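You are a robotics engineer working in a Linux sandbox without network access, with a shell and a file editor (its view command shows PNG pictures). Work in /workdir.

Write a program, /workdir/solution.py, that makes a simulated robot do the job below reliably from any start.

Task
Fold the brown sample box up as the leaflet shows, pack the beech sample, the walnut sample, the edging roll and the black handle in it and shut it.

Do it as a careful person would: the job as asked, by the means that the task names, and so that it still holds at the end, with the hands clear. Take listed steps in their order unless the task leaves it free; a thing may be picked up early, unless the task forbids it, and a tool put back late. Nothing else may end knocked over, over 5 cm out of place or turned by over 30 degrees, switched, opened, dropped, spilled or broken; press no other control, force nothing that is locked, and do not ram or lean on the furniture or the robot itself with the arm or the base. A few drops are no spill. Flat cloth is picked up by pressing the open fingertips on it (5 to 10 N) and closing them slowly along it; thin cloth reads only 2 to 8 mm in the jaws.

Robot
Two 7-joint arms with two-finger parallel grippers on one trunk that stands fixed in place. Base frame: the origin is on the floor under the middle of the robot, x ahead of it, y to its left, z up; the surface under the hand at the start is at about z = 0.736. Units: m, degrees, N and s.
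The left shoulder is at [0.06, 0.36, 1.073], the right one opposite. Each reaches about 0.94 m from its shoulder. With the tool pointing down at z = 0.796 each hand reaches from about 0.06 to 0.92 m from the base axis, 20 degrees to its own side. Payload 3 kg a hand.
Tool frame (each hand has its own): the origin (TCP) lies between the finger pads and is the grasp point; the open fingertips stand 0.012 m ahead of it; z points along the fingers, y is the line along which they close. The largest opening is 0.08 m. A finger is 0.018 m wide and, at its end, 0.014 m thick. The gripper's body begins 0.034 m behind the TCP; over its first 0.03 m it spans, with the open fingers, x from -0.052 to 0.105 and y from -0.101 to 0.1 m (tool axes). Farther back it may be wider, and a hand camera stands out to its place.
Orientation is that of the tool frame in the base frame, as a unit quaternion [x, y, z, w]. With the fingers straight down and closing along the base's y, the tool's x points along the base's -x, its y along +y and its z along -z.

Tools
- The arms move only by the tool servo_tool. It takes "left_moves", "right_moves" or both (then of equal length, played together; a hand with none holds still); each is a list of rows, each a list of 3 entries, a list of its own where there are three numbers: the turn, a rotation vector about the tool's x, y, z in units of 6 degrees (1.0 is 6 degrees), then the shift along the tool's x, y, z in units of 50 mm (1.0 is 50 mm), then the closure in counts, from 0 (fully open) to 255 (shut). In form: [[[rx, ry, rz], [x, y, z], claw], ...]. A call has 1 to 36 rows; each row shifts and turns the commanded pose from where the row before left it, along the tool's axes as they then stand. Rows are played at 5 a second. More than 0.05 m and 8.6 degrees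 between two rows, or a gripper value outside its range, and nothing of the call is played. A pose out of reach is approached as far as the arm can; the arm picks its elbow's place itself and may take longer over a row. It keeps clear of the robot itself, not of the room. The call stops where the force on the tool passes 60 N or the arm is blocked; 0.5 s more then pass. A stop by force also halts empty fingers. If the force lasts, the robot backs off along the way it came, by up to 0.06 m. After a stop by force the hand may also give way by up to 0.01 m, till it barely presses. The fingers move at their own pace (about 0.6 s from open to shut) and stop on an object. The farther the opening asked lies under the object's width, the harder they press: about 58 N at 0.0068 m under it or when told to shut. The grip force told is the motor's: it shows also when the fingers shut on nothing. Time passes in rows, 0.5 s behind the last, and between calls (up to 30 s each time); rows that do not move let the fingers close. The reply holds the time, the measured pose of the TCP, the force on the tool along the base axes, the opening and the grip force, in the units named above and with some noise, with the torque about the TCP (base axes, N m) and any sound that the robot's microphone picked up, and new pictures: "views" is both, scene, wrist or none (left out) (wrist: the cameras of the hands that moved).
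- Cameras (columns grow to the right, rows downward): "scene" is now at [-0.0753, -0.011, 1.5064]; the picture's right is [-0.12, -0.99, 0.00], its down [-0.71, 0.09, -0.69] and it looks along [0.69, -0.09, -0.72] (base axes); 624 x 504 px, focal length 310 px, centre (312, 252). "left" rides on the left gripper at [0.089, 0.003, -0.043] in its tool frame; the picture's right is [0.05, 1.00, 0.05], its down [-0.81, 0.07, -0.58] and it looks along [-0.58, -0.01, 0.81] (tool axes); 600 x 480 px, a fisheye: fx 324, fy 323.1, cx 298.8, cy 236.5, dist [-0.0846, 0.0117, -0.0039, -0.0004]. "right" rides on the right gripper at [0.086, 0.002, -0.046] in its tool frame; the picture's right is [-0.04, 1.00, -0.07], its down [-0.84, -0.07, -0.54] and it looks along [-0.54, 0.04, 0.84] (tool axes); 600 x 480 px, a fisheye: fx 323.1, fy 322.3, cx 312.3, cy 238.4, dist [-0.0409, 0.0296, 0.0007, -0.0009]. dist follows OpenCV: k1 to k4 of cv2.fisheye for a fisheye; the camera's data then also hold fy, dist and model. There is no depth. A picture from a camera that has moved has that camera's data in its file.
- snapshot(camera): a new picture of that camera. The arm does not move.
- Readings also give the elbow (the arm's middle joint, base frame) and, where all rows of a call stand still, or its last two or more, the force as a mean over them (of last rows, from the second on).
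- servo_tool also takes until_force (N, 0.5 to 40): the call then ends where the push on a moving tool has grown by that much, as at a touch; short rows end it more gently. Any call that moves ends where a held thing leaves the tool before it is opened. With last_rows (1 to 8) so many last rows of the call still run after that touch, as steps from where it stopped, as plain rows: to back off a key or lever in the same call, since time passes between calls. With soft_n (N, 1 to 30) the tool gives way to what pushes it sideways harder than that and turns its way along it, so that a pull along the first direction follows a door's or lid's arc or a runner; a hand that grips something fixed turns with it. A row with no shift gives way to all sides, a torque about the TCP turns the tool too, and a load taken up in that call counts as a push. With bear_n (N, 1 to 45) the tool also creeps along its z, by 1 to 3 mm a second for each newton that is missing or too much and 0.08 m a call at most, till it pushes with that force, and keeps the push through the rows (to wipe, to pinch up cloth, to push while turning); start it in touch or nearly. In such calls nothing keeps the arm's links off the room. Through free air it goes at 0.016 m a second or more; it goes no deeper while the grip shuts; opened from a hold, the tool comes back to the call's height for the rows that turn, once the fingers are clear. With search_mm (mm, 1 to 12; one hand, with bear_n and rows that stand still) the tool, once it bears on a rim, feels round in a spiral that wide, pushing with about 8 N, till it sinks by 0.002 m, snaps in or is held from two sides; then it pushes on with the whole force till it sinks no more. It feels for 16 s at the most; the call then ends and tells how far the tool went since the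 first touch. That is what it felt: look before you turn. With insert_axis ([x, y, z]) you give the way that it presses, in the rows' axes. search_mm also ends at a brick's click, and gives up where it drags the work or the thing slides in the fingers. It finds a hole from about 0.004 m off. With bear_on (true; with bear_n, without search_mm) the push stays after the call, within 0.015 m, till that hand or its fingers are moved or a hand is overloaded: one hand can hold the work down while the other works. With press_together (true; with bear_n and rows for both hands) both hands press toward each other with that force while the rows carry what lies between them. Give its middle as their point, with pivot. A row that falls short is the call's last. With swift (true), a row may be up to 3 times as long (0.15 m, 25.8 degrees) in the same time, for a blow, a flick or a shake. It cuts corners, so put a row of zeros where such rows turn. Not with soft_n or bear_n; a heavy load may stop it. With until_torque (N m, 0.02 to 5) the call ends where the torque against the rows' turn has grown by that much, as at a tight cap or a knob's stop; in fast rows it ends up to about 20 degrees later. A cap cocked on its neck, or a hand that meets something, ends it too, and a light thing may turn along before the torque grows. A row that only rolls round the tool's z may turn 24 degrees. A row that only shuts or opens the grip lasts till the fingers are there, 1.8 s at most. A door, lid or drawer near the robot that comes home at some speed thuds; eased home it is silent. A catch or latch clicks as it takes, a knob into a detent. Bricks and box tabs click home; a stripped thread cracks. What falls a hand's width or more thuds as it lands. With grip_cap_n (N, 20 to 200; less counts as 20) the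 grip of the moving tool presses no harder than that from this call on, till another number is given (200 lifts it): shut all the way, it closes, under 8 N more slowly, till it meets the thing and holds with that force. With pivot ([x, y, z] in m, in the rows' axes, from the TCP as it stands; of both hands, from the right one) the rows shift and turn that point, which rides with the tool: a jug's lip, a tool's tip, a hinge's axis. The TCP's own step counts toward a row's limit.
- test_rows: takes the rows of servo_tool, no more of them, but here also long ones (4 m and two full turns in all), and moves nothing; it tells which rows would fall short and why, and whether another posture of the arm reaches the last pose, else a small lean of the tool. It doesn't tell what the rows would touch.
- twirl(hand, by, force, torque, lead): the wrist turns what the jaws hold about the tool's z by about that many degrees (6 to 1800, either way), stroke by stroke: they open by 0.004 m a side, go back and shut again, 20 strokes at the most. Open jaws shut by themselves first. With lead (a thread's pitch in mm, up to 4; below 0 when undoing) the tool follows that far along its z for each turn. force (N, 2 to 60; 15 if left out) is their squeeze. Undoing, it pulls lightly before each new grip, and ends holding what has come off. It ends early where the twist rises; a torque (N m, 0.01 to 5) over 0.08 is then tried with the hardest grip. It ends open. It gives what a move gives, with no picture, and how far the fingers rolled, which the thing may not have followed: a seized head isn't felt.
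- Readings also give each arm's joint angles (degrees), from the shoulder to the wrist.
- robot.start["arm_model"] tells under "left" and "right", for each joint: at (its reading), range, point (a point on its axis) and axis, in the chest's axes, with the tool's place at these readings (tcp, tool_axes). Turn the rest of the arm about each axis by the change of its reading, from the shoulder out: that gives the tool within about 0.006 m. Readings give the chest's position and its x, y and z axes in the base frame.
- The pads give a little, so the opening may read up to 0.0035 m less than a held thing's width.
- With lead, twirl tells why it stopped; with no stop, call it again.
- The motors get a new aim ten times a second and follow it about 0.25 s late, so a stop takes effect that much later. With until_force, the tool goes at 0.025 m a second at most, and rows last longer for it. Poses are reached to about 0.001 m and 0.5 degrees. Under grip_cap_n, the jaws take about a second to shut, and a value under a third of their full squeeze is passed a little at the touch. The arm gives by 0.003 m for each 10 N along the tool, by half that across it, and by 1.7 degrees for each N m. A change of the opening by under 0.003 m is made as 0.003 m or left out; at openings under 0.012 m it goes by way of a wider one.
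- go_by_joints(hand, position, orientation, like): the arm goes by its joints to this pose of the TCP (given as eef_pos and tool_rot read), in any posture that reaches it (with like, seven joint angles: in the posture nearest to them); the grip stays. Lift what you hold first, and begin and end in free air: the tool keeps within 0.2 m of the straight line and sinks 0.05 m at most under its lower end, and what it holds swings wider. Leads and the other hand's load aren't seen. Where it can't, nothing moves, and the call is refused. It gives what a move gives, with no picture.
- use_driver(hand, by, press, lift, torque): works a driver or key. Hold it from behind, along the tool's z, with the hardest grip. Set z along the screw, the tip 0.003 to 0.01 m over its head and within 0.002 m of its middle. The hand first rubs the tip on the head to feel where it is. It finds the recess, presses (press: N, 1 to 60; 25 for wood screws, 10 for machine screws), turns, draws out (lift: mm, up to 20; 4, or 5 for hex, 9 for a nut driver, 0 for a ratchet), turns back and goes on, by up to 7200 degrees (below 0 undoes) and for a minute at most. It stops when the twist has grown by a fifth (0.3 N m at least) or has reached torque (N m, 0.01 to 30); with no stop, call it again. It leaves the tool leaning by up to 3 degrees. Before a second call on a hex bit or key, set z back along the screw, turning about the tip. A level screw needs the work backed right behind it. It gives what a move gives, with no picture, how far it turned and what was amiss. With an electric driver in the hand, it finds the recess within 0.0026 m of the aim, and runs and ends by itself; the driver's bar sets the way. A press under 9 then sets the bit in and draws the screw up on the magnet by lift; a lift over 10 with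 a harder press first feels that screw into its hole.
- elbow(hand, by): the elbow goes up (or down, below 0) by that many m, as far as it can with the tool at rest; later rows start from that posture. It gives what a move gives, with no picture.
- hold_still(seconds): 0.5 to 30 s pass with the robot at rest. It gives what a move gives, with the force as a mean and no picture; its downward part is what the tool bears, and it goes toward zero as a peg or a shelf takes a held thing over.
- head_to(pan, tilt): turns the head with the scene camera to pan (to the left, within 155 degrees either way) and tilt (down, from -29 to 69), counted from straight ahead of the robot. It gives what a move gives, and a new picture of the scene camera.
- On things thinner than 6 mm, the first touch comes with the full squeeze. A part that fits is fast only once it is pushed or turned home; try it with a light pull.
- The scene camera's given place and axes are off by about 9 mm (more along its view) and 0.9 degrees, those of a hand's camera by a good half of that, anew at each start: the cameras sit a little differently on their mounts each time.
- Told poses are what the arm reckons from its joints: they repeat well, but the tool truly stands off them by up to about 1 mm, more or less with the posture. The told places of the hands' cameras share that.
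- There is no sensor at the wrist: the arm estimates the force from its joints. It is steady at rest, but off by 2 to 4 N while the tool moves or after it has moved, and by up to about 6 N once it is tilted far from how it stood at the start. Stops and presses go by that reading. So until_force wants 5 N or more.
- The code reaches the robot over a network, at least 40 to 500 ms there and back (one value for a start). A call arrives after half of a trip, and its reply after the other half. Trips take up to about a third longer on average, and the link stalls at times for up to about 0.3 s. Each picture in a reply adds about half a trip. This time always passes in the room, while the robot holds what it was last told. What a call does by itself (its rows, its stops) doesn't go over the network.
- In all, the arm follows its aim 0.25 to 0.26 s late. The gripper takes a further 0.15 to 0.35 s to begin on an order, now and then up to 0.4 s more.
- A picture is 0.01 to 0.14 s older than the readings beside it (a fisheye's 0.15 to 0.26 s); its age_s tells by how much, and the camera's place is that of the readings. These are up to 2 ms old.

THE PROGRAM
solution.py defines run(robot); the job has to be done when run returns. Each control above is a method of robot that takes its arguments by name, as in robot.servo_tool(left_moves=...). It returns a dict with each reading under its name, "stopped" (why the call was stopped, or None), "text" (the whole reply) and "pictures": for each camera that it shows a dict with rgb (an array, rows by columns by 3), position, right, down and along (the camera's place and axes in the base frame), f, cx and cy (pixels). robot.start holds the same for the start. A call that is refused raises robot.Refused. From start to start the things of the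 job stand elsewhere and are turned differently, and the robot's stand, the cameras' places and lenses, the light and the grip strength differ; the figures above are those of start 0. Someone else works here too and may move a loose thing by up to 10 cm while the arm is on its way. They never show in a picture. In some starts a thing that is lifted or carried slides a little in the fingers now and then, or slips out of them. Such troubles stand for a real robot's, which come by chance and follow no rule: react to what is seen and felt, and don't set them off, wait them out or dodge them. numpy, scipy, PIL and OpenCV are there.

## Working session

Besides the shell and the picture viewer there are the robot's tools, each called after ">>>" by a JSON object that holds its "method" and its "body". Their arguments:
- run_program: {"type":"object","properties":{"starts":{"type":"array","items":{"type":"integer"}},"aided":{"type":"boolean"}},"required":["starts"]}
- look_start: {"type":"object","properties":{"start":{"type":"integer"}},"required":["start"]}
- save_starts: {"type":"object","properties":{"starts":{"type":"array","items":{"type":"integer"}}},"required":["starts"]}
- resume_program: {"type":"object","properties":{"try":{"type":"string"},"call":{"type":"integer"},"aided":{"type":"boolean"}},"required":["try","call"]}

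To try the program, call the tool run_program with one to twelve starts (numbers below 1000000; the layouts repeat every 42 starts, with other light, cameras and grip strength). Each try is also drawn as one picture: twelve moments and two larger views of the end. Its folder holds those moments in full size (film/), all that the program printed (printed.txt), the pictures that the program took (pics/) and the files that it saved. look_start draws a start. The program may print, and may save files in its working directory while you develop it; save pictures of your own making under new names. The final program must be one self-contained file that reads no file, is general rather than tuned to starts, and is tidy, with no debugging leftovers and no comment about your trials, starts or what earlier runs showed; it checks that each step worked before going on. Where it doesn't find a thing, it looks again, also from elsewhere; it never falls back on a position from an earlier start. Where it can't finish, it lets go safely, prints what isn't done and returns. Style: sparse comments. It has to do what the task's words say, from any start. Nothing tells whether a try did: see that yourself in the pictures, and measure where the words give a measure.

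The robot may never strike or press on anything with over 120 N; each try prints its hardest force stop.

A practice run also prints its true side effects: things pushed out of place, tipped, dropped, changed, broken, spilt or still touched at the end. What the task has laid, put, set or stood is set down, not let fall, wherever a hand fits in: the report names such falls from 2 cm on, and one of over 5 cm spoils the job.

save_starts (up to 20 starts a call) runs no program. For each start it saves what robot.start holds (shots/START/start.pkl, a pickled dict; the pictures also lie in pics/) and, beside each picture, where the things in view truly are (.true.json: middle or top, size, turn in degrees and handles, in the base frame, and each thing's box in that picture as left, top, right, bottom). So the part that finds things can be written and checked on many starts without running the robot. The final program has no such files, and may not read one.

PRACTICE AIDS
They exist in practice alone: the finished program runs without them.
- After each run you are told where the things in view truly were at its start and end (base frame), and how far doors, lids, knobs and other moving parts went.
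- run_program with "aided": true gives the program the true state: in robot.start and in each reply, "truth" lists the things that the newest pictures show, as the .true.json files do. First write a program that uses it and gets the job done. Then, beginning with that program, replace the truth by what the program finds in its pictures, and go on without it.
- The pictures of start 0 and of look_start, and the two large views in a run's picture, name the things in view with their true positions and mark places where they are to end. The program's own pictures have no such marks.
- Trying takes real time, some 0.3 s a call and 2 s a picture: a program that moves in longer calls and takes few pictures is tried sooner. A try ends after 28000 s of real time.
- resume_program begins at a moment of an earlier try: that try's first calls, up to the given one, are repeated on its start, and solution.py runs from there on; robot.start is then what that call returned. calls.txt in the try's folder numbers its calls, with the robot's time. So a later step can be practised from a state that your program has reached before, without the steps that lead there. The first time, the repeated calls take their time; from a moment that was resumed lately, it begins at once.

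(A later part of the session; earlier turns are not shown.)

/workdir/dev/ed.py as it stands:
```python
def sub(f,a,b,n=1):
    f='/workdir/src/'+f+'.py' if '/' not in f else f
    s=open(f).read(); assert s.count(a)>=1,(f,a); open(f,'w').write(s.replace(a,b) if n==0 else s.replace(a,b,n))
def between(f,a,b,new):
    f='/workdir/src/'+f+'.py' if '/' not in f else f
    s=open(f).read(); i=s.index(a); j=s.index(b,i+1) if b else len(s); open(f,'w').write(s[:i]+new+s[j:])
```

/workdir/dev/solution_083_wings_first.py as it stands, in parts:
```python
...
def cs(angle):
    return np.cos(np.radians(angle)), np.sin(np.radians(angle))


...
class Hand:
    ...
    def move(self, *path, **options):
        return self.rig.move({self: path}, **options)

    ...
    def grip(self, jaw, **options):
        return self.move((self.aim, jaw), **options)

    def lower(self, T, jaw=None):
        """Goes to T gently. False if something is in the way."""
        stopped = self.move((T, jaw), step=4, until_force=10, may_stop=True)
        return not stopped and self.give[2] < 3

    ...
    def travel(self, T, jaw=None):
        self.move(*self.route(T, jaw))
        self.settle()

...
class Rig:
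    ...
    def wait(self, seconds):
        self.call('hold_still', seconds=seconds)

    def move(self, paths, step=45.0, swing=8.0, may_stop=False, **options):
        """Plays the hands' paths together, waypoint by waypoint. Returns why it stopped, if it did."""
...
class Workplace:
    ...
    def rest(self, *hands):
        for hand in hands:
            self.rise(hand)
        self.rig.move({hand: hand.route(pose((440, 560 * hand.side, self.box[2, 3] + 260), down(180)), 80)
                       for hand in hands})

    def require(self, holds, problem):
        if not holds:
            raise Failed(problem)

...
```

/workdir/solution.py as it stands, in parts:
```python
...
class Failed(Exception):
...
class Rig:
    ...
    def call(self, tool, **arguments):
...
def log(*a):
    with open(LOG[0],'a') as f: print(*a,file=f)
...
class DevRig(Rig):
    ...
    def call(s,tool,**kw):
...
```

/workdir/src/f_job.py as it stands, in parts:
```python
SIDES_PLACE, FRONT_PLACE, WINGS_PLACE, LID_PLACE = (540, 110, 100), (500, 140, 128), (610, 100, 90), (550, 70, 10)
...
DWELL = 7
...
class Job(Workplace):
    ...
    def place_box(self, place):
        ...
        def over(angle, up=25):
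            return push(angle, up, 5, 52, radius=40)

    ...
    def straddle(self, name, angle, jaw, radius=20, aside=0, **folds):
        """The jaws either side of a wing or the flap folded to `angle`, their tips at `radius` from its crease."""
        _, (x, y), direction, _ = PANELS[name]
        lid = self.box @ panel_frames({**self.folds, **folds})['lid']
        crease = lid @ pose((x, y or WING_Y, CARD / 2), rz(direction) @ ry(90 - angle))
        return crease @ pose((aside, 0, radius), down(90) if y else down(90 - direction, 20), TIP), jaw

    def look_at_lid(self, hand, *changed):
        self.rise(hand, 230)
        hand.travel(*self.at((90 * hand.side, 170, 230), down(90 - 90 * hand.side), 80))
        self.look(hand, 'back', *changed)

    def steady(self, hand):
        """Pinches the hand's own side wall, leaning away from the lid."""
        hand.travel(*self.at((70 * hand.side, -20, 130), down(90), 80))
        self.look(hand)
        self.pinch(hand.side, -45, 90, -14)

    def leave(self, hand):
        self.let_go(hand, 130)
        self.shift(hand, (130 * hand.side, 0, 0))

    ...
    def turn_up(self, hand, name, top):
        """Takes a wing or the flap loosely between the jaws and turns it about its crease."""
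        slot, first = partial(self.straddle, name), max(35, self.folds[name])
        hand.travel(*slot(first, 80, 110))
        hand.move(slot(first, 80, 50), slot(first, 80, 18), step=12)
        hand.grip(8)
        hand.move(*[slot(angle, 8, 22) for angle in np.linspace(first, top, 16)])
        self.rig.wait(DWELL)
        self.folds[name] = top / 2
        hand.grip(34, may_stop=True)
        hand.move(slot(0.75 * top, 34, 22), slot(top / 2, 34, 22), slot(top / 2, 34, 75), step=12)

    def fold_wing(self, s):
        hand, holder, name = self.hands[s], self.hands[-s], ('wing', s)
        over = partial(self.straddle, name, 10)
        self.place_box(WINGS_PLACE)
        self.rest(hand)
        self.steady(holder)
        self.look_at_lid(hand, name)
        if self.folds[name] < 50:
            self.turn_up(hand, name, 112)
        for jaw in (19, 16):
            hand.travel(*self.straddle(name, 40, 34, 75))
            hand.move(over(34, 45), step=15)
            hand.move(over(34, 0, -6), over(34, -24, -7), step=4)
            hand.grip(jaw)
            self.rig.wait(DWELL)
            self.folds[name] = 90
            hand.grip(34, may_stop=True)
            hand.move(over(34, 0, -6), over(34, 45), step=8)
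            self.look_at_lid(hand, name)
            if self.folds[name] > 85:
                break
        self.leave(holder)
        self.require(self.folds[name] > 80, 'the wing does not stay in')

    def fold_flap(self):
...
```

```bash
cd /workdir && cat runs/088_start190/log.txt; dev/t 88_190 316 460 170
```

```text
resumed /workdir/runs/080_start190/ck_8.pkl
9  the back wall c329 t610 q5(-136, 317)
  ! 344 STOP row 1 (right hand): the held thing left the tool; the comma
  FAILED 344 a move was stopped: stopped in row 1 (right hand): the held thing left the tool; the commanded pose is now the measured one
10  the lid wings c348 t642 wing-=0/0
FAILED stop
real 111
316 fold_back wing+=0 box -2 0 47 y0 t0
317 fold_back flap=-0
318 fold_back side-=92 lid=7 box -1 0 4 y0 t2 r:e -0.7 -0.3 3.4 r:F -2 3 7
319 fold_back wing+=9 flap=-5 box -1 -3 3 y-1 t1 l:e 0.6 -0.2 0.2 r:e -0.7 -1.6 3.1
320 fold_back hold_ t595 wing+=7
321 fold_back back=41 lid=0 wing+=2
322 let_go box -2 -2 1 y0 t0 r:F -0 0 -1
323 rise flap=-1 r:e -1.4 -0.7 0.2
324 leave
325 rise
326 travel
327 view hold_ t610 l:e -0.7 -0.0 -0.5
329 run hold_ t612 box -0 0 1 y0 t0
330 rest r:e -1.3 1.1 -0.6
331 travel
332 settle go_by t620
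335 pinch
336 lower
337 pinch l:g26.9
338 pinch l:g2.8
339 travel
342 travel
343 turn_up
344 turn_up lid=-2 wing-=22
345 stand_back snaps t642 r:e 0.0 0.0 0.0
346 stand_back snaps t642 box -1 -1 3 y0 t1
347 stand_back snaps t642 back=43 wing-=12
348 run snaps t642
349 run snaps t642 wing-=19
350 run snaps t642
```

```bash
cd /workdir && python3 - <<'E'
import sys; sys.path.insert(0,'dev')
from ed import *
between('f_job',"        hand.grip(8)\n","    def fold_wing(",
'''        hand.follow(*[slot(angle, 8, 22) for angle in np.linspace(first, top, 7)])
        self.rig.wait(DWELL)
        self.folds[name] = top / 2
        hand.follow(slot(top, 34, 22), slot(0.75 * top, 34, 22), slot(top / 2, 34, 22), slot(top / 2, 34, 75))

''')
sub('f_job',"""            hand.move(over(34, 0, -6), over(34, -24, -7), step=4)
            hand.grip(jaw)
""","""            hand.follow(over(34, 0, -6), over(34, -24, -7), over(jaw, -24, -7))
""")
sub('f_job',"""            hand.grip(34, may_stop=True)
            hand.move(over(34, 0, -6), over(34, 45), step=8)
""","""            hand.follow(over(34, -24, -7), over(34, 0, -6), over(34, 45))
""")
sub('a_robot',"    def lower(self",'''    def follow(self, *path):
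        """Moves slowly with card loose between the jaws, whose coming free stops a move for no reason."""
        for waypoint in path:
            if self.move(waypoint, step=5, swing=5, may_stop=True):
                self.move(waypoint, step=5, swing=5)

    def lower(self''')
E
dev/build "RETRY=False; UNTIL=12"
```

```text
(no output)
```

>>> {"method": "resume_program", "body": {"try": "088_start190", "call": 329, "aided": true}}

```text
start 190: the program ran to its end; ended at 737 s after 64 calls; force stops 0; side effects: none; picture: runs/089_start190/film.png
truly, at the start (base frame, m): brown sample box middle [0.682, 0.057, 0.75], turned 9.0 degrees; beech sample middle [0.715, -0.166, 0.758], turned -117.0 degrees; brown sample box inside top [0.682, 0.059, 0.752], turned 9.0 degrees; walnut sample middle [0.63, -0.243, 0.758], turned -172.0 degrees; edging roll middle [0.784, -0.365, 0.758], turned 155.0 degrees; black handle middle [0.822, -0.254, 0.755], turned 66.0 degrees; brown sample box left side middle [0.572, 0.039, 0.75], turned to 0.0 degrees (shut 90.0, open 0.0); brown sample box left back ear middle [0.556, 0.144, 0.75], turned to 0.0 degrees (shut 90.0, open 0.0); brown sample box left front ear middle [0.589, -0.067, 0.75], turned to -0.0 degrees (shut 90.0, open 0.0); brown sample box left lid wing middle [0.549, 0.249, 0.75], turned to 0.0 degrees (shut 90.0, open 0.0); aerial coupler middle [0.516, -0.613, 0.767], turned -92.0 degrees; brown sample box back wall middle [0.665, 0.162, 0.75], turned to -0.0 degrees (shut 90.0, open 0.0); brown sample box inner wall middle [0.707, -0.103, 0.75], turned to 0.0 degrees (shut 90.0, open 0.0); brown sample box wall top middle [0.703, -0.075, 0.75], turned to -0.0 degrees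 (shut 90.0, open 0.0); brown sample box front wall middle [0.699, -0.048, 0.75], turned to -0.0 degrees (shut 90.0, open 0.0); large grommet cover middle [0.586, -0.627, 0.766], turned -92.0 degrees
truly, at the end (base frame, m): brown sample box middle [0.612, 0.099, 0.75], turned 89.0 degrees; beech sample middle [0.72, -0.185, 0.758], turned -90.0 degrees; brown sample box inside top [0.611, 0.099, 0.752], turned 89.0 degrees; walnut sample middle [0.63, -0.243, 0.758], turned -172.0 degrees; edging roll middle [0.784, -0.365, 0.758], turned 155.0 degrees; black handle middle [0.822, -0.254, 0.755], turned 66.0 degrees; brown sample box left lid wing middle [0.43, 0.008, 0.834], turned to 50.6 degrees (shut 90.0, open 0.0); brown sample box lid flap middle [0.346, 0.104, 0.873], turned to -1.2 degrees (shut 90.0, open 0.0); brown sample box right side middle [0.614, 0.185, 0.775], turned to 91.2 degrees (shut 90.0, open 0.0); brown sample box lid middle [0.427, 0.102, 0.82], turned to -1.8 degrees (shut 90.0, open 0.0); brown sample box right back ear middle [0.536, 0.159, 0.774], turned to 90.8 degrees (shut 90.0, open 0.0); brown sample box wall top middle [0.691, 0.098, 0.799], turned to 91.6 degrees (shut 90.0, open 0.0); brown sample box left back ear middle [0.534, 0.042, 0.774], turned to 90.7 degrees (shut 90.0, open 0.0); brown sample box inner wall middle [0.687, 0.098, 0.775], turned to 87.5 degrees (shut 90.0, open 0.0); brown sample box front wall middle [0.694, 0.098, 0.775], turned to 89.4 degrees (shut 90.0, open 0.0); brown sample box back wall middle [0.511, 0.101, 0.764], turned to 35.0 degrees (shut 90.0, open 0.0)
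truly, parts that move: brown sample box left side turns from 90 (shut) to 0 (open) degrees: 0 at the start, 0 to 91.6 on the way, 91.2 at the end; brown sample box left back ear turns from 90 (shut) to 0 (open) degrees: 0 at the start, 0 to 91.1 on the way, 90.7 at the end; brown sample box left front ear turns from 90 (shut) to 0 (open) degrees: -0 at the start, -0 to 89.6 on the way, 89.6 at the end; brown sample box left lid wing turns from 90 (shut) to 0 (open) degrees: 0 at the start, 0 to 97.8 on the way, 50.6 at the end; brown sample box back wall turns from 90 (shut) to 0 (open) degrees: -0 at the start, -1.4 to 40.8 on the way, 35 at the end; brown sample box inner wall turns from 90 (shut) to 0 (open) degrees: 0 at the start, 0 to 87.5 on the way, 87.5 at the end; brown sample box wall top turns from 90 (shut) to 0 (open) degrees: -0 at the start, -0 to 91.7 on the way, 91.6 at the end; brown sample box front wall turns from 90 (shut) to 0 (open) degrees: -0 at the start, -0 to 89.4 on the way, 89.4 at the end
```

```bash
cd /workdir && cat runs/089_start190/log.txt; dev/t 89_190 343 500 170
```

```text
resumed /workdir/runs/088_start190/ck_9.pkl
  ! 346 STOP row 1 (right hand): the held thing left the tool; the comma
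  ! 350 STOP row 3 (right hand): the held thing left the tool; the comma
  FAILED 387 the wing does not stay in
10  the lid wings c391 t736 wing-=0/0 back=34/35 arms(10, 353)
FAILED stop
real 170
343 settle go_by t640 r:e 0.2 0.4 -0.0
344 turn_up
345 follow wing-=21
346 follow wing-=23 box -1 -0 3 y0 t1 r:e -3.6 2.3 -2.6
347 follow wing-=42 r:e 0.3 -0.0 0.4 r:g4.1
348 follow wing-=45 l:e 1.2 -1.5 0.4
349 follow wing-=59
350 follow wing-=72
351 follow
352 follow wing-=84 box 1 1 3 y-1 t1 r:e -1.1 0.0 -0.4
353 follow wing-=98
354 turn_up hold_ t662
355 follow wing-=79
356 follow wing-=56 r:e 0.3 -0.1 -0.4
357 follow
358 follow
359 travel
360 fold_wing
361 follow wing-=92
362 follow wing-=60
363 follow wing-=62 r:e -0.9 0.0 0.0 r:g23.0
364 fold_wing hold_ t686
365 follow
366 follow wing-=54
367 follow wing-=46
368 rise back=37 r:e 0.6 0.7 -0.5
369 travel
372 travel box -2 1 2 y-1 t1
373 fold_wing r:e 0.8 0.4 1.1
374 follow wing-=55
375 follow box 5 3 2 y-5 t1 l:e 3.5 -3.7 1.6 l:F 5 -8 -0 l:g3.2 r:e -2.6 2.3 0.6 r:F -7 5 4
376 follow lid=-2 wing-=52 box 1 4 3 y-3 t1 l:e 1.6 -1.4 0.5 l:F 3 -3 -0 r:e -1.4 0.2 -0.3 r:F -2 1 1
377 fold_wing hold_ t719
378 follow wing-=63 box -1 2 4 y-2 t2 r:e -0.2 0.1 0.1
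379 follow wing-=57 box -2 0 3 y-1 t1 l:g2.8
380 follow wing-=51 r:F 2 1 -0
381 rise back=35
382 travel r:F -2 1 -2
385 let_go box -3 2 1 y-1 t0
386 rise
387 leave l:e 0.4 -1.9 0.2 l:F -1 -2 1
388 stand_back snaps t736
389 stand_back snaps t736
390 stand_back snaps t736
391 run snaps t736
392 run snaps t736
393 run snaps t736
```

```bash
cd /workdir && python3 - <<'E'
import sys; sys.path.insert(0,'dev')
from ed import *
between('f_job',"    def fold_wing(","    def fold_flap(",
'''    def squeeze_over(self, hand, name, top):
        """From the side, one finger pushes a raised wing over while the other comes up under the lid."""
        def push(angle, out=0):
            c, s = cs(angle - 10)
            radius, height = (42 * c, 42 * s - 14) if c > 0 else (28 * c, 28 * s - 1.5 * c)
            jaw = height + np.interp(angle, (105, 140), (20, 1.5))
            return self.straddle(name, 10, jaw, radius + 1.5 + out, jaw / 2 - height)

        first = self.folds[name] - 5
        hand.travel(*self.straddle(name, 40, 50, 75))
        hand.move(push(first, 12), step=15)
        hand.follow(*map(push, np.linspace(first, top, 9)))
        self.rig.wait(DWELL)
        self.folds[name] = 90
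        hand.follow(*map(push, np.linspace(top, 85, 5)[1:]), push(85, 35))

    def fold_wing(self, s):
        hand, holder, name = self.hands[s], self.hands[-s], ('wing', s)
        self.place_box(WINGS_PLACE)
        self.rest(hand)
        self.steady(holder)
        self.look_at_lid(hand, name)
        if self.folds[name] < 48:
            self.turn_up(hand, name, 112)
            self.look_at_lid(hand, name)
        for top in (158, 164):
            if 42 < self.folds[name] < 85:
                self.squeeze_over(hand, name, top)
                self.look_at_lid(hand, name)
        self.leave(holder)
        self.require(self.folds[name] > 80, 'the wing does not stay in')

''')
E
dev/build "RETRY=False; UNTIL=12"
```

```text
(no output)
```

>>> {"method": "resume_program", "body": {"try": "088_start190", "call": 329, "aided": true}}

```text
start 190: the program ran to its end; ended at 761 s after 84 calls; force stops 0; side effects: none; picture: runs/090_start190/film.png
truly, at the start (base frame, m): brown sample box middle [0.682, 0.057, 0.75], turned 9.0 degrees; beech sample middle [0.715, -0.166, 0.758], turned -117.0 degrees; brown sample box inside top [0.682, 0.059, 0.752], turned 9.0 degrees; walnut sample middle [0.63, -0.243, 0.758], turned -172.0 degrees; edging roll middle [0.784, -0.365, 0.758], turned 155.0 degrees; black handle middle [0.822, -0.254, 0.755], turned 66.0 degrees; brown sample box left side middle [0.572, 0.039, 0.75], turned to 0.0 degrees (shut 90.0, open 0.0); brown sample box left back ear middle [0.556, 0.144, 0.75], turned to 0.0 degrees (shut 90.0, open 0.0); brown sample box left front ear middle [0.589, -0.067, 0.75], turned to -0.0 degrees (shut 90.0, open 0.0); brown sample box left lid wing middle [0.549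, 0.249, 0.75], turned to 0.0 degrees (shut 90.0, open 0.0); aerial coupler middle [0.516, -0.613, 0.767], turned -92.0 degrees; brown sample box back wall middle [0.665, 0.162, 0.75], turned to -0.0 degrees (shut 90.0, open 0.0); brown sample box inner wall middle [0.707, -0.103, 0.75], turned to 0.0 degrees (shut 90.0, open 0.0); brown sample box wall top middle [0.703, -0.075, 0.75], turned to -0.0 degrees (shut 90.0, open 0.0); brown sample box front wall middle [0.699, -0.048, 0.75], turned to -0.0 degrees (shut 90.0, open 0.0); large grommet cover middle [0.586, -0.627, 0.766], turned -92.0 degrees
truly, at the end (base frame, m): brown sample box middle [0.612, 0.1, 0.75], turned 89.0 degrees; beech sample middle [0.72, -0.185, 0.758], turned -90.0 degrees; brown sample box inside top [0.611, 0.1, 0.752], turned 89.0 degrees; walnut sample middle [0.63, -0.243, 0.758], turned -172.0 degrees; edging roll middle [0.784, -0.365, 0.758], turned 155.0 degrees; black handle middle [0.822, -0.254, 0.755], turned 66.0 degrees; brown sample box left lid wing middle [0.437, 0.01, 0.842], turned to 50.5 degrees (shut 90.0, open 0.0); brown sample box lid flap middle [0.356, 0.105, 0.887], turned to -1.2 degrees (shut 90.0, open 0.0); brown sample box right side middle [0.614, 0.186, 0.775], turned to 91.5 degrees (shut 90.0, open 0.0); brown sample box lid middle [0.432, 0.104, 0.828], turned to -0.6 degrees (shut 90.0, open 0.0); brown sample box right back ear middle [0.536, 0.16, 0.774], turned to 90.8 degrees (shut 90.0, open 0.0); brown sample box wall top middle [0.691, 0.098, 0.799], turned to 91.6 degrees (shut 90.0, open 0.0); brown sample box left back ear middle [0.533, 0.043, 0.774], turned to 90.8 degrees (shut 90.0, open 0.0); brown sample box inner wall middle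 [0.687, 0.098, 0.775], turned to 87.5 degrees (shut 90.0, open 0.0); brown sample box front wall middle [0.694, 0.098, 0.775], turned to 89.4 degrees (shut 90.0, open 0.0); brown sample box right lid wing middle [0.432, 0.205, 0.831], turned to 1.4 degrees (shut 90.0, open 0.0)
truly, parts that move: brown sample box left side turns from 90 (shut) to 0 (open) degrees: 0 at the start, 0 to 91.2 on the way, 91.2 at the end; brown sample box left back ear turns from 90 (shut) to 0 (open) degrees: 0 at the start, 0 to 91.1 on the way, 90.8 at the end; brown sample box left front ear turns from 90 (shut) to 0 (open) degrees: -0 at the start, -0 to -0 on the way, -0 at the end; brown sample box left lid wing turns from 90 (shut) to 0 (open) degrees: 0 at the start, 0 to 97.7 on the way, 50.5 at the end; brown sample box back wall turns from 90 (shut) to 0 (open) degrees: -0 at the start, -0 to 40.9 on the way, 38.8 at the end; brown sample box inner wall turns from 90 (shut) to 0 (open) degrees: 0 at the start, 0 to 87.5 on the way, 87.5 at the end; brown sample box wall top turns from 90 (shut) to 0 (open) degrees: -0 at the start, -0 to 91.7 on the way, 91.6 at the end; brown sample box front wall turns from 90 (shut) to 0 (open) degrees: -0 at the start, -0 to 89.4 on the way, 89.4 at the end
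```

```bash
cd /workdir && cat runs/090_start190/log.txt; dev/t 90_190 353 600 150 | grep -v 'follow$'
```

```text
resumed /workdir/runs/088_start190/ck_9.pkl
  ! 345 STOP row 3 (right hand): the held thing left the tool; the comma
  ! 351 STOP row 1 (right hand): the held thing left the tool; the comma
  FAILED 407 the wing does not stay in
10  the lid wings c411 t760 wing-=0/0 arms(9, 352)
FAILED stop
real 206
353 turn_up hold_ t659
354 follow wing-=79
355 follow wing-=56 r:F 1 -0 -2
358 rise
359 travel r:e 1.0 -0.0 -0.6
362 travel box -1 0 2 y-0 t1
363 squeeze_over
364 follow r:e 1.1 1.4 0.2
365 follow wing-=62
366 follow wing-=75
367 follow wing-=88
368 follow wing-=57
369 follow box 1 1 2 y-1 t1 r:F -3 2 0
370 follow box 4 2 2 y-3 t0 l:e 3.6 -3.4 1.5 l:F 4 -7 -0
371 follow wing-=54 box 6 2 2 y-4 t1 l:g3.2 r:e -1.0 3.2 1.1 r:F -8 7 6
372 follow wing-=49 l:e 4.7 -4.6 2.3
373 squeeze_over hold_ t698
374 follow box 2 6 4 y-4 t2 l:e 1.7 -1.3 0.6 l:F 3 -2 -0 r:e 0.8 0.8 -0.0 r:F -1 -0 -1
375 follow wing-=51 box -1 1 2 y-0 t1 l:g2.8
379 rise
380 travel
381 settle go_by t713 r:e -0.6 -0.2 -0.0
384 travel
385 squeeze_over
387 follow wing-=56
388 follow wing-=70
389 follow wing-=85
390 follow wing-=97
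391 follow lid=-1 wing-=57
392 follow r:e 0.7 0.2 -0.1
393 follow wing-=59 box 0 1 2 y-1 t1 r:e -0.8 -0.0 0.3
394 follow r:g20.7
395 squeeze_over hold_ t740
396 follow wing-=64 box -2 1 3 y-0 t1
397 follow wing-=57 r:e 0.5 -1.1 -0.3
399 follow wing-=50
401 rise
402 travel
405 let_go box -2 2 1 y-0 t0
406 rise
407 leave l:e 0.4 -2.9 1.0 l:F -2 -1 -0
408 stand_back snaps t760
409 stand_back snaps t760
410 stand_back snaps t760
411 run snaps t760
412 run snaps t760
413 run snaps t760
```

```bash
cd /workdir && dev/build "RETRY=False; UNTIL=10"; cat >> solution.py <<'E'
class D(DevJob):
    def squeeze_over(s,hand,name,top):
        f=hand.follow
        def follow(*path):
            for w in path:
                f(w); r=s.rig.call('snapshot',camera=hand.name)
            raise RuntimeError('end')
        hand.follow=follow
        log(s.folds[name],s.folds['back'])
        super().squeeze_over(hand,name,125)
DEVJOB=D
E
```

```text
(no output)
```

>>> {"method": "resume_program", "body": {"try": "088_start190", "call": 329, "aided": true}}

```text
start 190: the program ran to its end; ended at 647 s after 24 calls; force stops 0; side effects: sb box left dust is still touched; sb box right side is still touched; picture: runs/091_start190/film.png
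truly, at the start (base frame, m): brown sample box middle [0.682, 0.057, 0.75], turned 9.0 degrees; beech sample middle [0.715, -0.166, 0.758], turned -117.0 degrees; brown sample box inside top [0.682, 0.059, 0.752], turned 9.0 degrees; walnut sample middle [0.63, -0.243, 0.758], turned -172.0 degrees; edging roll middle [0.784, -0.365, 0.758], turned 155.0 degrees; black handle middle [0.822, -0.254, 0.755], turned 66.0 degrees; brown sample box left side middle [0.572, 0.039, 0.75], turned to 0.0 degrees (shut 90.0, open 0.0); brown sample box left back ear middle [0.556, 0.144, 0.75], turned to 0.0 degrees (shut 90.0, open 0.0); brown sample box left front ear middle [0.589, -0.067, 0.75], turned to -0.0 degrees (shut 90.0, open 0.0); brown sample box left lid wing middle [0.549, 0.249, 0.75], turned to 0.0 degrees (shut 90.0, open 0.0); aerial coupler middle [0.516, -0.613, 0.767], turned -92.0 degrees; brown sample box back wall middle [0.665, 0.162, 0.75], turned to -0.0 degrees (shut 90.0, open 0.0); brown sample box inner wall middle [0.707, -0.103, 0.75], turned to 0.0 degrees (shut 90.0, open 0.0); brown sample box wall top middle [0.703, -0.075, 0.75], turned to -0.0 degrees (shut 90.0, open 0.0); brown sample box front wall middle [0.699, -0.048, 0.75], turned to -0.0 degrees (shut 90.0, open 0.0); large grommet cover middle [0.586, -0.627, 0.766], turned -92.0 degrees
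truly, at the end (base frame, m): brown sample box middle [0.614, 0.098, 0.752], turned 90.0 degrees; brown sample box inside top [0.612, 0.098, 0.754], turned 90.0 degrees; walnut sample middle [0.63, -0.243, 0.758], turned -172.0 degrees; edging roll middle [0.784, -0.365, 0.758], turned 155.0 degrees; brown sample box left lid wing middle [0.442, 0.003, 0.847], turned to 33.8 degrees (shut 90.0, open 0.0); brown sample box right front ear middle [0.692, 0.155, 0.775], turned to 89.6 degrees (shut 90.0, open 0.0); brown sample box right side middle [0.614, 0.185, 0.775], turned to 91.2 degrees (shut 90.0, open 0.0); brown sample box inner wall middle [0.688, 0.099, 0.777], turned to 87.5 degrees (shut 90.0, open 0.0); brown sample box wall top middle [0.692, 0.099, 0.801], turned to 91.7 degrees (shut 90.0, open 0.0); brown sample box front wall middle [0.695, 0.099, 0.777], turned to 89.4 degrees (shut 90.0, open 0.0); brown sample box lid middle [0.437, 0.1, 0.835], turned to -0.3 degrees (shut 90.0, open 0.0); brown sample box lid flap middle [0.364, 0.102, 0.898], turned to -1.3 degrees (shut 90.0, open 0.0); brown sample box right back ear middle [0.536, 0.157, 0.775], turned to 90.8 degrees (shut 90.0, open 0.0); brown sample box left back ear middle [0.536, 0.04, 0.778], turned to 91.0 degrees (shut 90.0, open 0.0); brown sample box back wall middle [0.513, 0.098, 0.769], turned to 41.3 degrees (shut 90.0, open 0.0); brown sample box left side middle [0.614, 0.013, 0.779], turned to 91.2 degrees (shut 90.0, open 0.0)
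truly, parts that move: brown sample box left side turns from 90 (shut) to 0 (open) degrees: 0 at the start, 0 to 91.2 on the way, 91.2 at the end; brown sample box left back ear turns from 90 (shut) to 0 (open) degrees: 0 at the start, 0 to 91.1 on the way, 91 at the end; brown sample box left front ear turns from 90 (shut) to 0 (open) degrees: -0 at the start, -0 to -0 on the way, -0 at the end; brown sample box left lid wing turns from 90 (shut) to 0 (open) degrees: 0 at the start, 0 to 41.3 on the way, 33.8 at the end; brown sample box back wall turns from 90 (shut) to 0 (open) degrees: -0 at the start, -0 to 41.3 on the way, 41.3 at the end; brown sample box inner wall turns from 90 (shut) to 0 (open) degrees: 0 at the start, 0 to 87.5 on the way, 87.5 at the end; brown sample box wall top turns from 90 (shut) to 0 (open) degrees: -0 at the start, -0 to 91.7 on the way, 91.7 at the end; brown sample box front wall turns from 90 (shut) to 0 (open) degrees: -0 at the start, -0 to 89.4 on the way, 89.4 at the end
```

```bash
cd /workdir && cat runs/091_start190/log.txt; dev/t 91_190 362 600 150 | grep -v 'follow$'; cat > dev/mont.py <<'E'
import sys,glob
from PIL import Image
fs=sorted(glob.glob('/workdir/runs/0%s/pics/*_%s.png'%(sys.argv[1].replace('_','_start'),sys.argv[2])))[int(sys.argv[3]):int(sys.argv[4]) or None]
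box=eval(sys.argv[5]) if len(sys.argv)>5 else (0,0,600,480); w,h=box[2]-box[0],box[3]-box[1]; n=min(len(fs),1600//w)
W=Image.new('RGB',(w*n,h*((len(fs)+n-1)//n)))
for i,f in enumerate(fs): W.paste(Image.open(f).crop(box),(w*(i%n),h*(i//n)))
W.save('/workdir/dev/a.png'); print([f[-14:] for f in fs])
E
python3 dev/mont.py 91_190 right -9 -1 "(110,120,500,420)"
```

```text
resumed /workdir/runs/088_start190/ck_9.pkl
  ! 346 STOP row 1 (right hand): the held thing left the tool; the comma
  ! 347 STOP row 3 (right hand): the held thing left the tool; the comma
  FAILED 347 a move was stopped: stopped in row 3 (right hand): the held thing left the tool; the commanded pose is now the measured one
10  the lid wings c351 t646 wing-=0/0
FAILED stop
real 43
['/389_right.png', '/399_right.png']
```

View /workdir/dev/a.png

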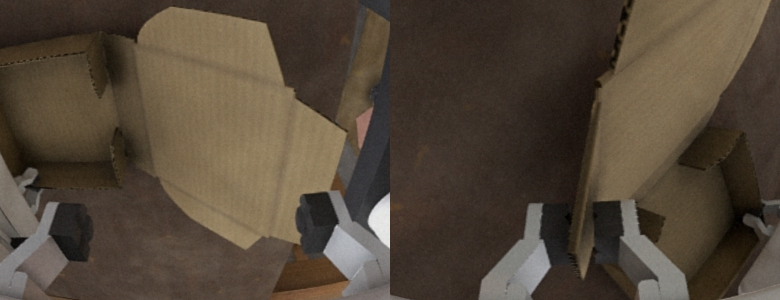

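```bash
cd /workdir && python3 - <<'E'
import sys; sys.path.insert(0,'dev')
from ed import *
between('a_robot',"    def follow(self","    def lower(self",'''    def follow(self, *path):
        """Moves slowly with card loose between the jaws, and goes on where its coming free ends a call."""
        for waypoint in path:
            for tries_left in range(4, -1, -1):
                stopped = self.move(waypoint, step=5, swing=5, may_stop=tries_left > 0)
                if not stopped:
                    break
                if 'left the tool' not in stopped:
                    raise Failed(f'a move was stopped: {stopped}')

''')
E
tail -12 solution.py > /tmp/extra.py; dev/build "RETRY=False; UNTIL=10"; sed -n '/^class D/,$p' /tmp/extra.py >> solution.py; tail -13 solution.py
```

```text
DEVJOB=DevJob; UNTIL=99
RETRY=False; UNTIL=10
class D(DevJob):
    def squeeze_over(s,hand,name,top):
        f=hand.follow
        def follow(*path):
            for w in path:
                f(w); r=s.rig.call('snapshot',camera=hand.name)
            raise RuntimeError('end')
        hand.follow=follow
        log(s.folds[name],s.folds['back'])
        super().squeeze_over(hand,name,125)
DEVJOB=D
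```

>>> {"method": "resume_program", "body": {"try": "088_start190", "call": 329, "aided": true}}

```text
start 190: the program ran to its end; ended at 698 s after 57 calls; force stops 0; side effects: sb box lid is still touched; sb box left dust is still touched; sb box right side is still touched; picture: runs/092_start190/film.png
truly, at the start (base frame, m): brown sample box middle [0.682, 0.057, 0.75], turned 9.0 degrees; beech sample middle [0.715, -0.166, 0.758], turned -117.0 degrees; brown sample box inside top [0.682, 0.059, 0.752], turned 9.0 degrees; walnut sample middle [0.63, -0.243, 0.758], turned -172.0 degrees; edging roll middle [0.784, -0.365, 0.758], turned 155.0 degrees; black handle middle [0.822, -0.254, 0.755], turned 66.0 degrees; brown sample box left side middle [0.572, 0.039, 0.75], turned to 0.0 degrees (shut 90.0, open 0.0); brown sample box left back ear middle [0.556, 0.144, 0.75], turned to 0.0 degrees (shut 90.0, open 0.0); brown sample box left front ear middle [0.589, -0.067, 0.75], turned to -0.0 degrees (shut 90.0, open 0.0); brown sample box left lid wing middle [0.549, 0.249, 0.75], turned to 0.0 degrees (shut 90.0, open 0.0); aerial coupler middle [0.516, -0.613, 0.767], turned -92.0 degrees; brown sample box back wall middle [0.665, 0.162, 0.75], turned to -0.0 degrees (shut 90.0, open 0.0); brown sample box inner wall middle [0.707, -0.103, 0.75], turned to 0.0 degrees (shut 90.0, open 0.0); brown sample box wall top middle [0.703, -0.075, 0.75], turned to -0.0 degrees (shut 90.0, open 0.0); brown sample box front wall middle [0.699, -0.048, 0.75], turned to -0.0 degrees (shut 90.0, open 0.0); large grommet cover middle [0.586, -0.627, 0.766], turned -92.0 degrees
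truly, at the end (base frame, m): brown sample box middle [0.612, 0.102, 0.751], turned 88.0 degrees; brown sample box inside top [0.61, 0.102, 0.752], turned 88.0 degrees; edging roll middle [0.784, -0.365, 0.758], turned 155.0 degrees; brown sample box left lid wing middle [0.434, 0.018, 0.842], turned to 59.6 degrees (shut 90.0, open 0.0); brown sample box right front ear middle [0.692, 0.156, 0.774], turned to 89.6 degrees (shut 90.0, open 0.0); brown sample box right side middle [0.615, 0.188, 0.775], turned to 91.6 degrees (shut 90.0, open 0.0); brown sample box inner wall middle [0.686, 0.099, 0.776], turned to 87.5 degrees (shut 90.0, open 0.0); brown sample box wall top middle [0.69, 0.099, 0.8], turned to 91.6 degrees (shut 90.0, open 0.0); brown sample box front wall middle [0.693, 0.099, 0.776], turned to 89.4 degrees (shut 90.0, open 0.0); brown sample box lid middle [0.43, 0.11, 0.827], turned to -1.3 degrees (shut 90.0, open 0.0); brown sample box lid flap middle [0.353, 0.113, 0.884], turned to -1.3 degrees (shut 90.0, open 0.0); brown sample box right back ear middle [0.536, 0.164, 0.774], turned to 90.8 degrees (shut 90.0, open 0.0); brown sample box left back ear middle [0.532, 0.047, 0.775], turned to 91.0 degrees (shut 90.0, open 0.0); brown sample box back wall middle [0.511, 0.106, 0.766], turned to 38.2 degrees (shut 90.0, open 0.0); brown sample box left side middle [0.608, 0.016, 0.776], turned to 91.2 degrees (shut 90.0, open 0.0); brown sample box right lid wing middle [0.432, 0.211, 0.828], turned to 1.4 degrees (shut 90.0, open 0.0)
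truly, parts that move: brown sample box left side turns from 90 (shut) to 0 (open) degrees: 0 at the start, 0 to 91.2 on the way, 91.2 at the end; brown sample box left back ear turns from 90 (shut) to 0 (open) degrees: 0 at the start, 0 to 91.1 on the way, 91 at the end; brown sample box left front ear turns from 90 (shut) to 0 (open) degrees: -0 at the start, -0 to -0 on the way, -0 at the end; brown sample box left lid wing turns from 90 (shut) to 0 (open) degrees: 0 at the start, 0 to 102.8 on the way, 59.6 at the end; brown sample box back wall turns from 90 (shut) to 0 (open) degrees: -0 at the start, -0 to 40.1 on the way, 38.2 at the end; brown sample box inner wall turns from 90 (shut) to 0 (open) degrees: 0 at the start, 0 to 87.5 on the way, 87.5 at the end; brown sample box wall top turns from 90 (shut) to 0 (open) degrees: -0 at the start, -0 to 91.7 on the way, 91.6 at the end; brown sample box front wall turns from 90 (shut) to 0 (open) degrees: -0 at the start, -0 to 89.4 on the way, 89.4 at the end
```

```bash
cd /workdir && cat runs/092_start190/log.txt; dev/t 92_190 362 600 150 | grep -v 'follow$' | grep -v 'snaps t[0-9]*$'; python3 dev/mont.py 92_190 right -9 -1 "(110,120,500,420)"
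```

```text
resumed /workdir/runs/088_start190/ck_9.pkl
  ! 345 STOP row 1 (right hand): the held thing left the tool; the comma
  ! 346 STOP row 1 (right hand): the held thing left the tool; the comma
  ! 347 STOP row 1 (right hand): the held thing left the tool; the comma
60 40
10  the lid wings c384 t697 wing-=0/0 arms(8, 355)
FAILED end
real 121
364 travel box -2 2 3 y-0 t1
365 squeeze_over
366 follow l:F -3 -3 -0
368 follow wing-=64
370 follow wing-=72
372 follow wing-=78 r:e 1.1 1.4 0.3
374 follow wing-=88
376 follow wing-=95
378 follow lid=-1 wing-=60
382 follow box 1 3 2 y-2 t0
385 run snaps t697 back=38
['/419_right.png', '/421_right.png', '/423_right.png', '/425_right.png', '/427_right.png', '/429_right.png', '/431_right.png', '/433_right.png']
```

View /workdir/dev/a.png

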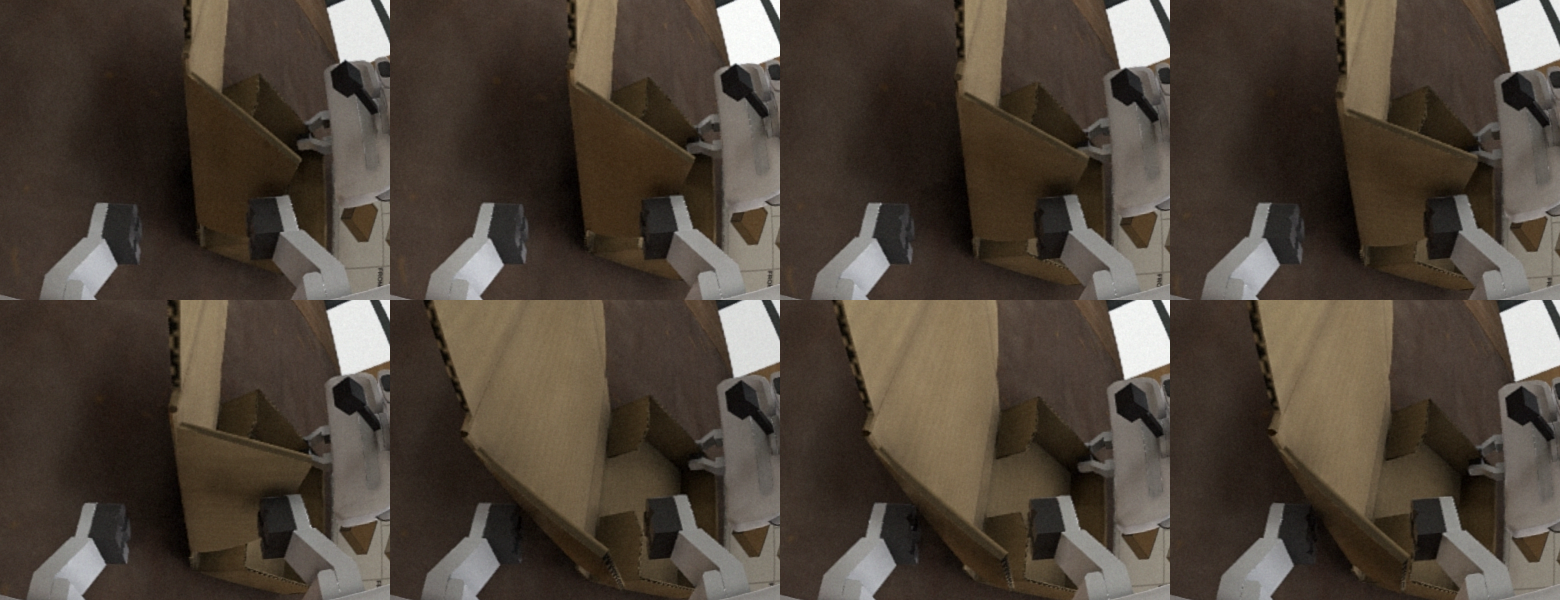

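```bash
cd /workdir && python3 - <<'E'
import sys; sys.path.insert(0,'dev')
from ed import *
between('f_job',"    def squeeze_over(","    def fold_wing(",
'''    def squeeze_over(self, hand, name, lowest):
        """From the side, one finger pushes a raised wing over while the other comes up under the lid."""
        def jaws(out, above, below):
            return self.straddle(name, 10, above + below, out, (below - above) / 2)

        c, s = cs(self.folds[name] - 15)
        hand.travel(*self.straddle(name, 40, 40, 75))
        hand.move(jaws(33 * c + 15, 33 * s - 12, 20), step=15)
        hand.follow(jaws(33 * c, 33 * s - 12, 20), jaws(12, 18, 14), jaws(-5, 21, 10), jaws(-17, 20, 8),
                    jaws(-23, 17, 3), jaws(-26, lowest, 1.5))
        self.rig.wait(DWELL)
        self.folds[name] = 90
        hand.follow(jaws(-24, 24, 5), jaws(-10, 26, 8), jaws(45, 26, 8))

''')
sub('f_job',"for top in (158, 164):","for lowest in (14, 11):")
sub('f_job',"self.squeeze_over(hand, name, top)","self.squeeze_over(hand, name, lowest)")
E
dev/build "RETRY=False; UNTIL=12"
```

```text
(no output)
```

>>> {"method": "resume_program", "body": {"try": "088_start190", "call": 329, "aided": true}}

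```text
start 190: the program ran to its end; ended at 750 s after 74 calls; force stops 0; side effects: none; picture: runs/093_start190/film.png
truly, at the start (base frame, m): brown sample box middle [0.682, 0.057, 0.75], turned 9.0 degrees; beech sample middle [0.715, -0.166, 0.758], turned -117.0 degrees; brown sample box inside top [0.682, 0.059, 0.752], turned 9.0 degrees; walnut sample middle [0.63, -0.243, 0.758], turned -172.0 degrees; edging roll middle [0.784, -0.365, 0.758], turned 155.0 degrees; black handle middle [0.822, -0.254, 0.755], turned 66.0 degrees; brown sample box left side middle [0.572, 0.039, 0.75], turned to 0.0 degrees (shut 90.0, open 0.0); brown sample box left back ear middle [0.556, 0.144, 0.75], turned to 0.0 degrees (shut 90.0, open 0.0); brown sample box left front ear middle [0.589, -0.067, 0.75], turned to -0.0 degrees (shut 90.0, open 0.0); brown sample box left lid wing middle [0.549, 0.249, 0.75], turned to 0.0 degrees (shut 90.0, open 0.0); aerial coupler middle [0.516, -0.613, 0.767], turned -92.0 degrees; brown sample box back wall middle [0.665, 0.162, 0.75], turned to -0.0 degrees (shut 90.0, open 0.0); brown sample box inner wall middle [0.707, -0.103, 0.75], turned to 0.0 degrees (shut 90.0, open 0.0); brown sample box wall top middle [0.703, -0.075, 0.75], turned to -0.0 degrees (shut 90.0, open 0.0); brown sample box front wall middle [0.699, -0.048, 0.75], turned to -0.0 degrees (shut 90.0, open 0.0); large grommet cover middle [0.586, -0.627, 0.766], turned -92.0 degrees
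truly, at the end (base frame, m): brown sample box middle [0.613, 0.1, 0.75], turned 89.0 degrees; beech sample middle [0.72, -0.185, 0.758], turned -90.0 degrees; brown sample box inside top [0.611, 0.1, 0.752], turned 89.0 degrees; walnut sample middle [0.63, -0.243, 0.758], turned -172.0 degrees; edging roll middle [0.784, -0.365, 0.758], turned 155.0 degrees; black handle middle [0.822, -0.254, 0.755], turned 66.0 degrees; brown sample box left lid wing middle [0.434, 0.009, 0.837], turned to 55.1 degrees (shut 90.0, open 0.0); brown sample box lid flap middle [0.349, 0.103, 0.877], turned to -1.2 degrees (shut 90.0, open 0.0); brown sample box right side middle [0.614, 0.186, 0.775], turned to 91.5 degrees (shut 90.0, open 0.0); brown sample box lid middle [0.429, 0.102, 0.823], turned to -1.5 degrees (shut 90.0, open 0.0); brown sample box right back ear middle [0.536, 0.159, 0.774], turned to 90.7 degrees (shut 90.0, open 0.0); brown sample box wall top middle [0.692, 0.099, 0.799], turned to 91.6 degrees (shut 90.0, open 0.0); brown sample box left back ear middle [0.534, 0.042, 0.774], turned to 90.3 degrees (shut 90.0, open 0.0); brown sample box inner wall middle [0.688, 0.099, 0.775], turned to 87.5 degrees (shut 90.0, open 0.0); brown sample box front wall middle [0.695, 0.099, 0.775], turned to 89.4 degrees (shut 90.0, open 0.0); brown sample box back wall middle [0.512, 0.101, 0.765], turned to 36.2 degrees (shut 90.0, open 0.0)
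truly, parts that move: brown sample box left side turns from 90 (shut) to 0 (open) degrees: 0 at the start, 0 to 91.2 on the way, 91.2 at the end; brown sample box left back ear turns from 90 (shut) to 0 (open) degrees: 0 at the start, 0 to 91.1 on the way, 90.3 at the end; brown sample box left front ear turns from 90 (shut) to 0 (open) degrees: -0 at the start, -0 to -0 on the way, -0 at the end; brown sample box left lid wing turns from 90 (shut) to 0 (open) degrees: 0 at the start, 0 to 96.6 on the way, 55.1 at the end; brown sample box back wall turns from 90 (shut) to 0 (open) degrees: -0 at the start, -0 to 40.3 on the way, 36.2 at the end; brown sample box inner wall turns from 90 (shut) to 0 (open) degrees: 0 at the start, 0 to 87.5 on the way, 87.5 at the end; brown sample box wall top turns from 90 (shut) to 0 (open) degrees: -0 at the start, -0 to 91.7 on the way, 91.6 at the end; brown sample box front wall turns from 90 (shut) to 0 (open) degrees: -0 at the start, -0 to 89.4 on the way, 89.4 at the end
```

```bash
cd /workdir && grep -v 'held thing' runs/093_start190/log.txt; dev/t 93_190 362 600 150 | grep -v '^[0-9]* [a-z_]*$' | grep -v 'snaps t[0-9]*$'
```

```text
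resumed /workdir/runs/088_start190/ck_9.pkl
  FAILED 397 the wing does not stay in
10  the lid wings c401 t749 wing-=0/0 arms(11, 355)
FAILED stop
real 167
363 travel box -2 1 2 y0 t1
366 follow wing-=76
367 follow wing-=96 box 0 4 3 y-2 t1 r:F -5 1 1
368 follow lid=-2 wing-=75 box 2 8 4 y-5 t2 l:g3.7
369 follow lid=2 wing-=71 box 5 10 3 y-7 t1 r:e -0.0 1.5 0.3
370 follow lid=5 wing-=67 box 7 12 1 y-9 t0 l:F 3 -5 -1 l:g4.6
371 squeeze_over hold_ t697
372 follow lid=1 wing-=64 box 3 10 4 y-7 t2 l:g3.9
373 follow wing-=56 box -2 1 3 y-1 t1 l:g2.8 r:e 1.2 0.8 0.2 r:F 2 -1 -1
375 rise back=38
376 travel l:F -1 -1 -0
379 travel r:e 0.4 0.3 -1.1
382 follow wing-=75
383 follow wing-=97 box 0 4 3 y-2 t1 r:e 0.4 1.6 0.2 r:F -4 -0 1
384 follow lid=-2 wing-=71 box 2 8 4 y-5 t2 l:g3.5
385 follow lid=2 wing-=60 box 5 10 3 y-7 t1
386 follow lid=5 wing-=49 box 8 12 2 y-9 t0 l:e 3.4 -3.0 1.2 l:F 4 -6 0 l:g4.6
387 squeeze_over hold_ t731 lid=-2 wing-=44 box 3 6 3 y-5 t1 l:g3.5
388 follow wing-=59 box -1 4 4 y-3 t2 l:e 1.7 -1.2 0.3 l:F 1 -1 1 l:g3.0 r:e 1.1 0.4 0.6
389 follow wing-=56 box -2 1 3 y-0 t1 r:F 2 1 0
395 let_go box -3 2 1 y-1 t0
```

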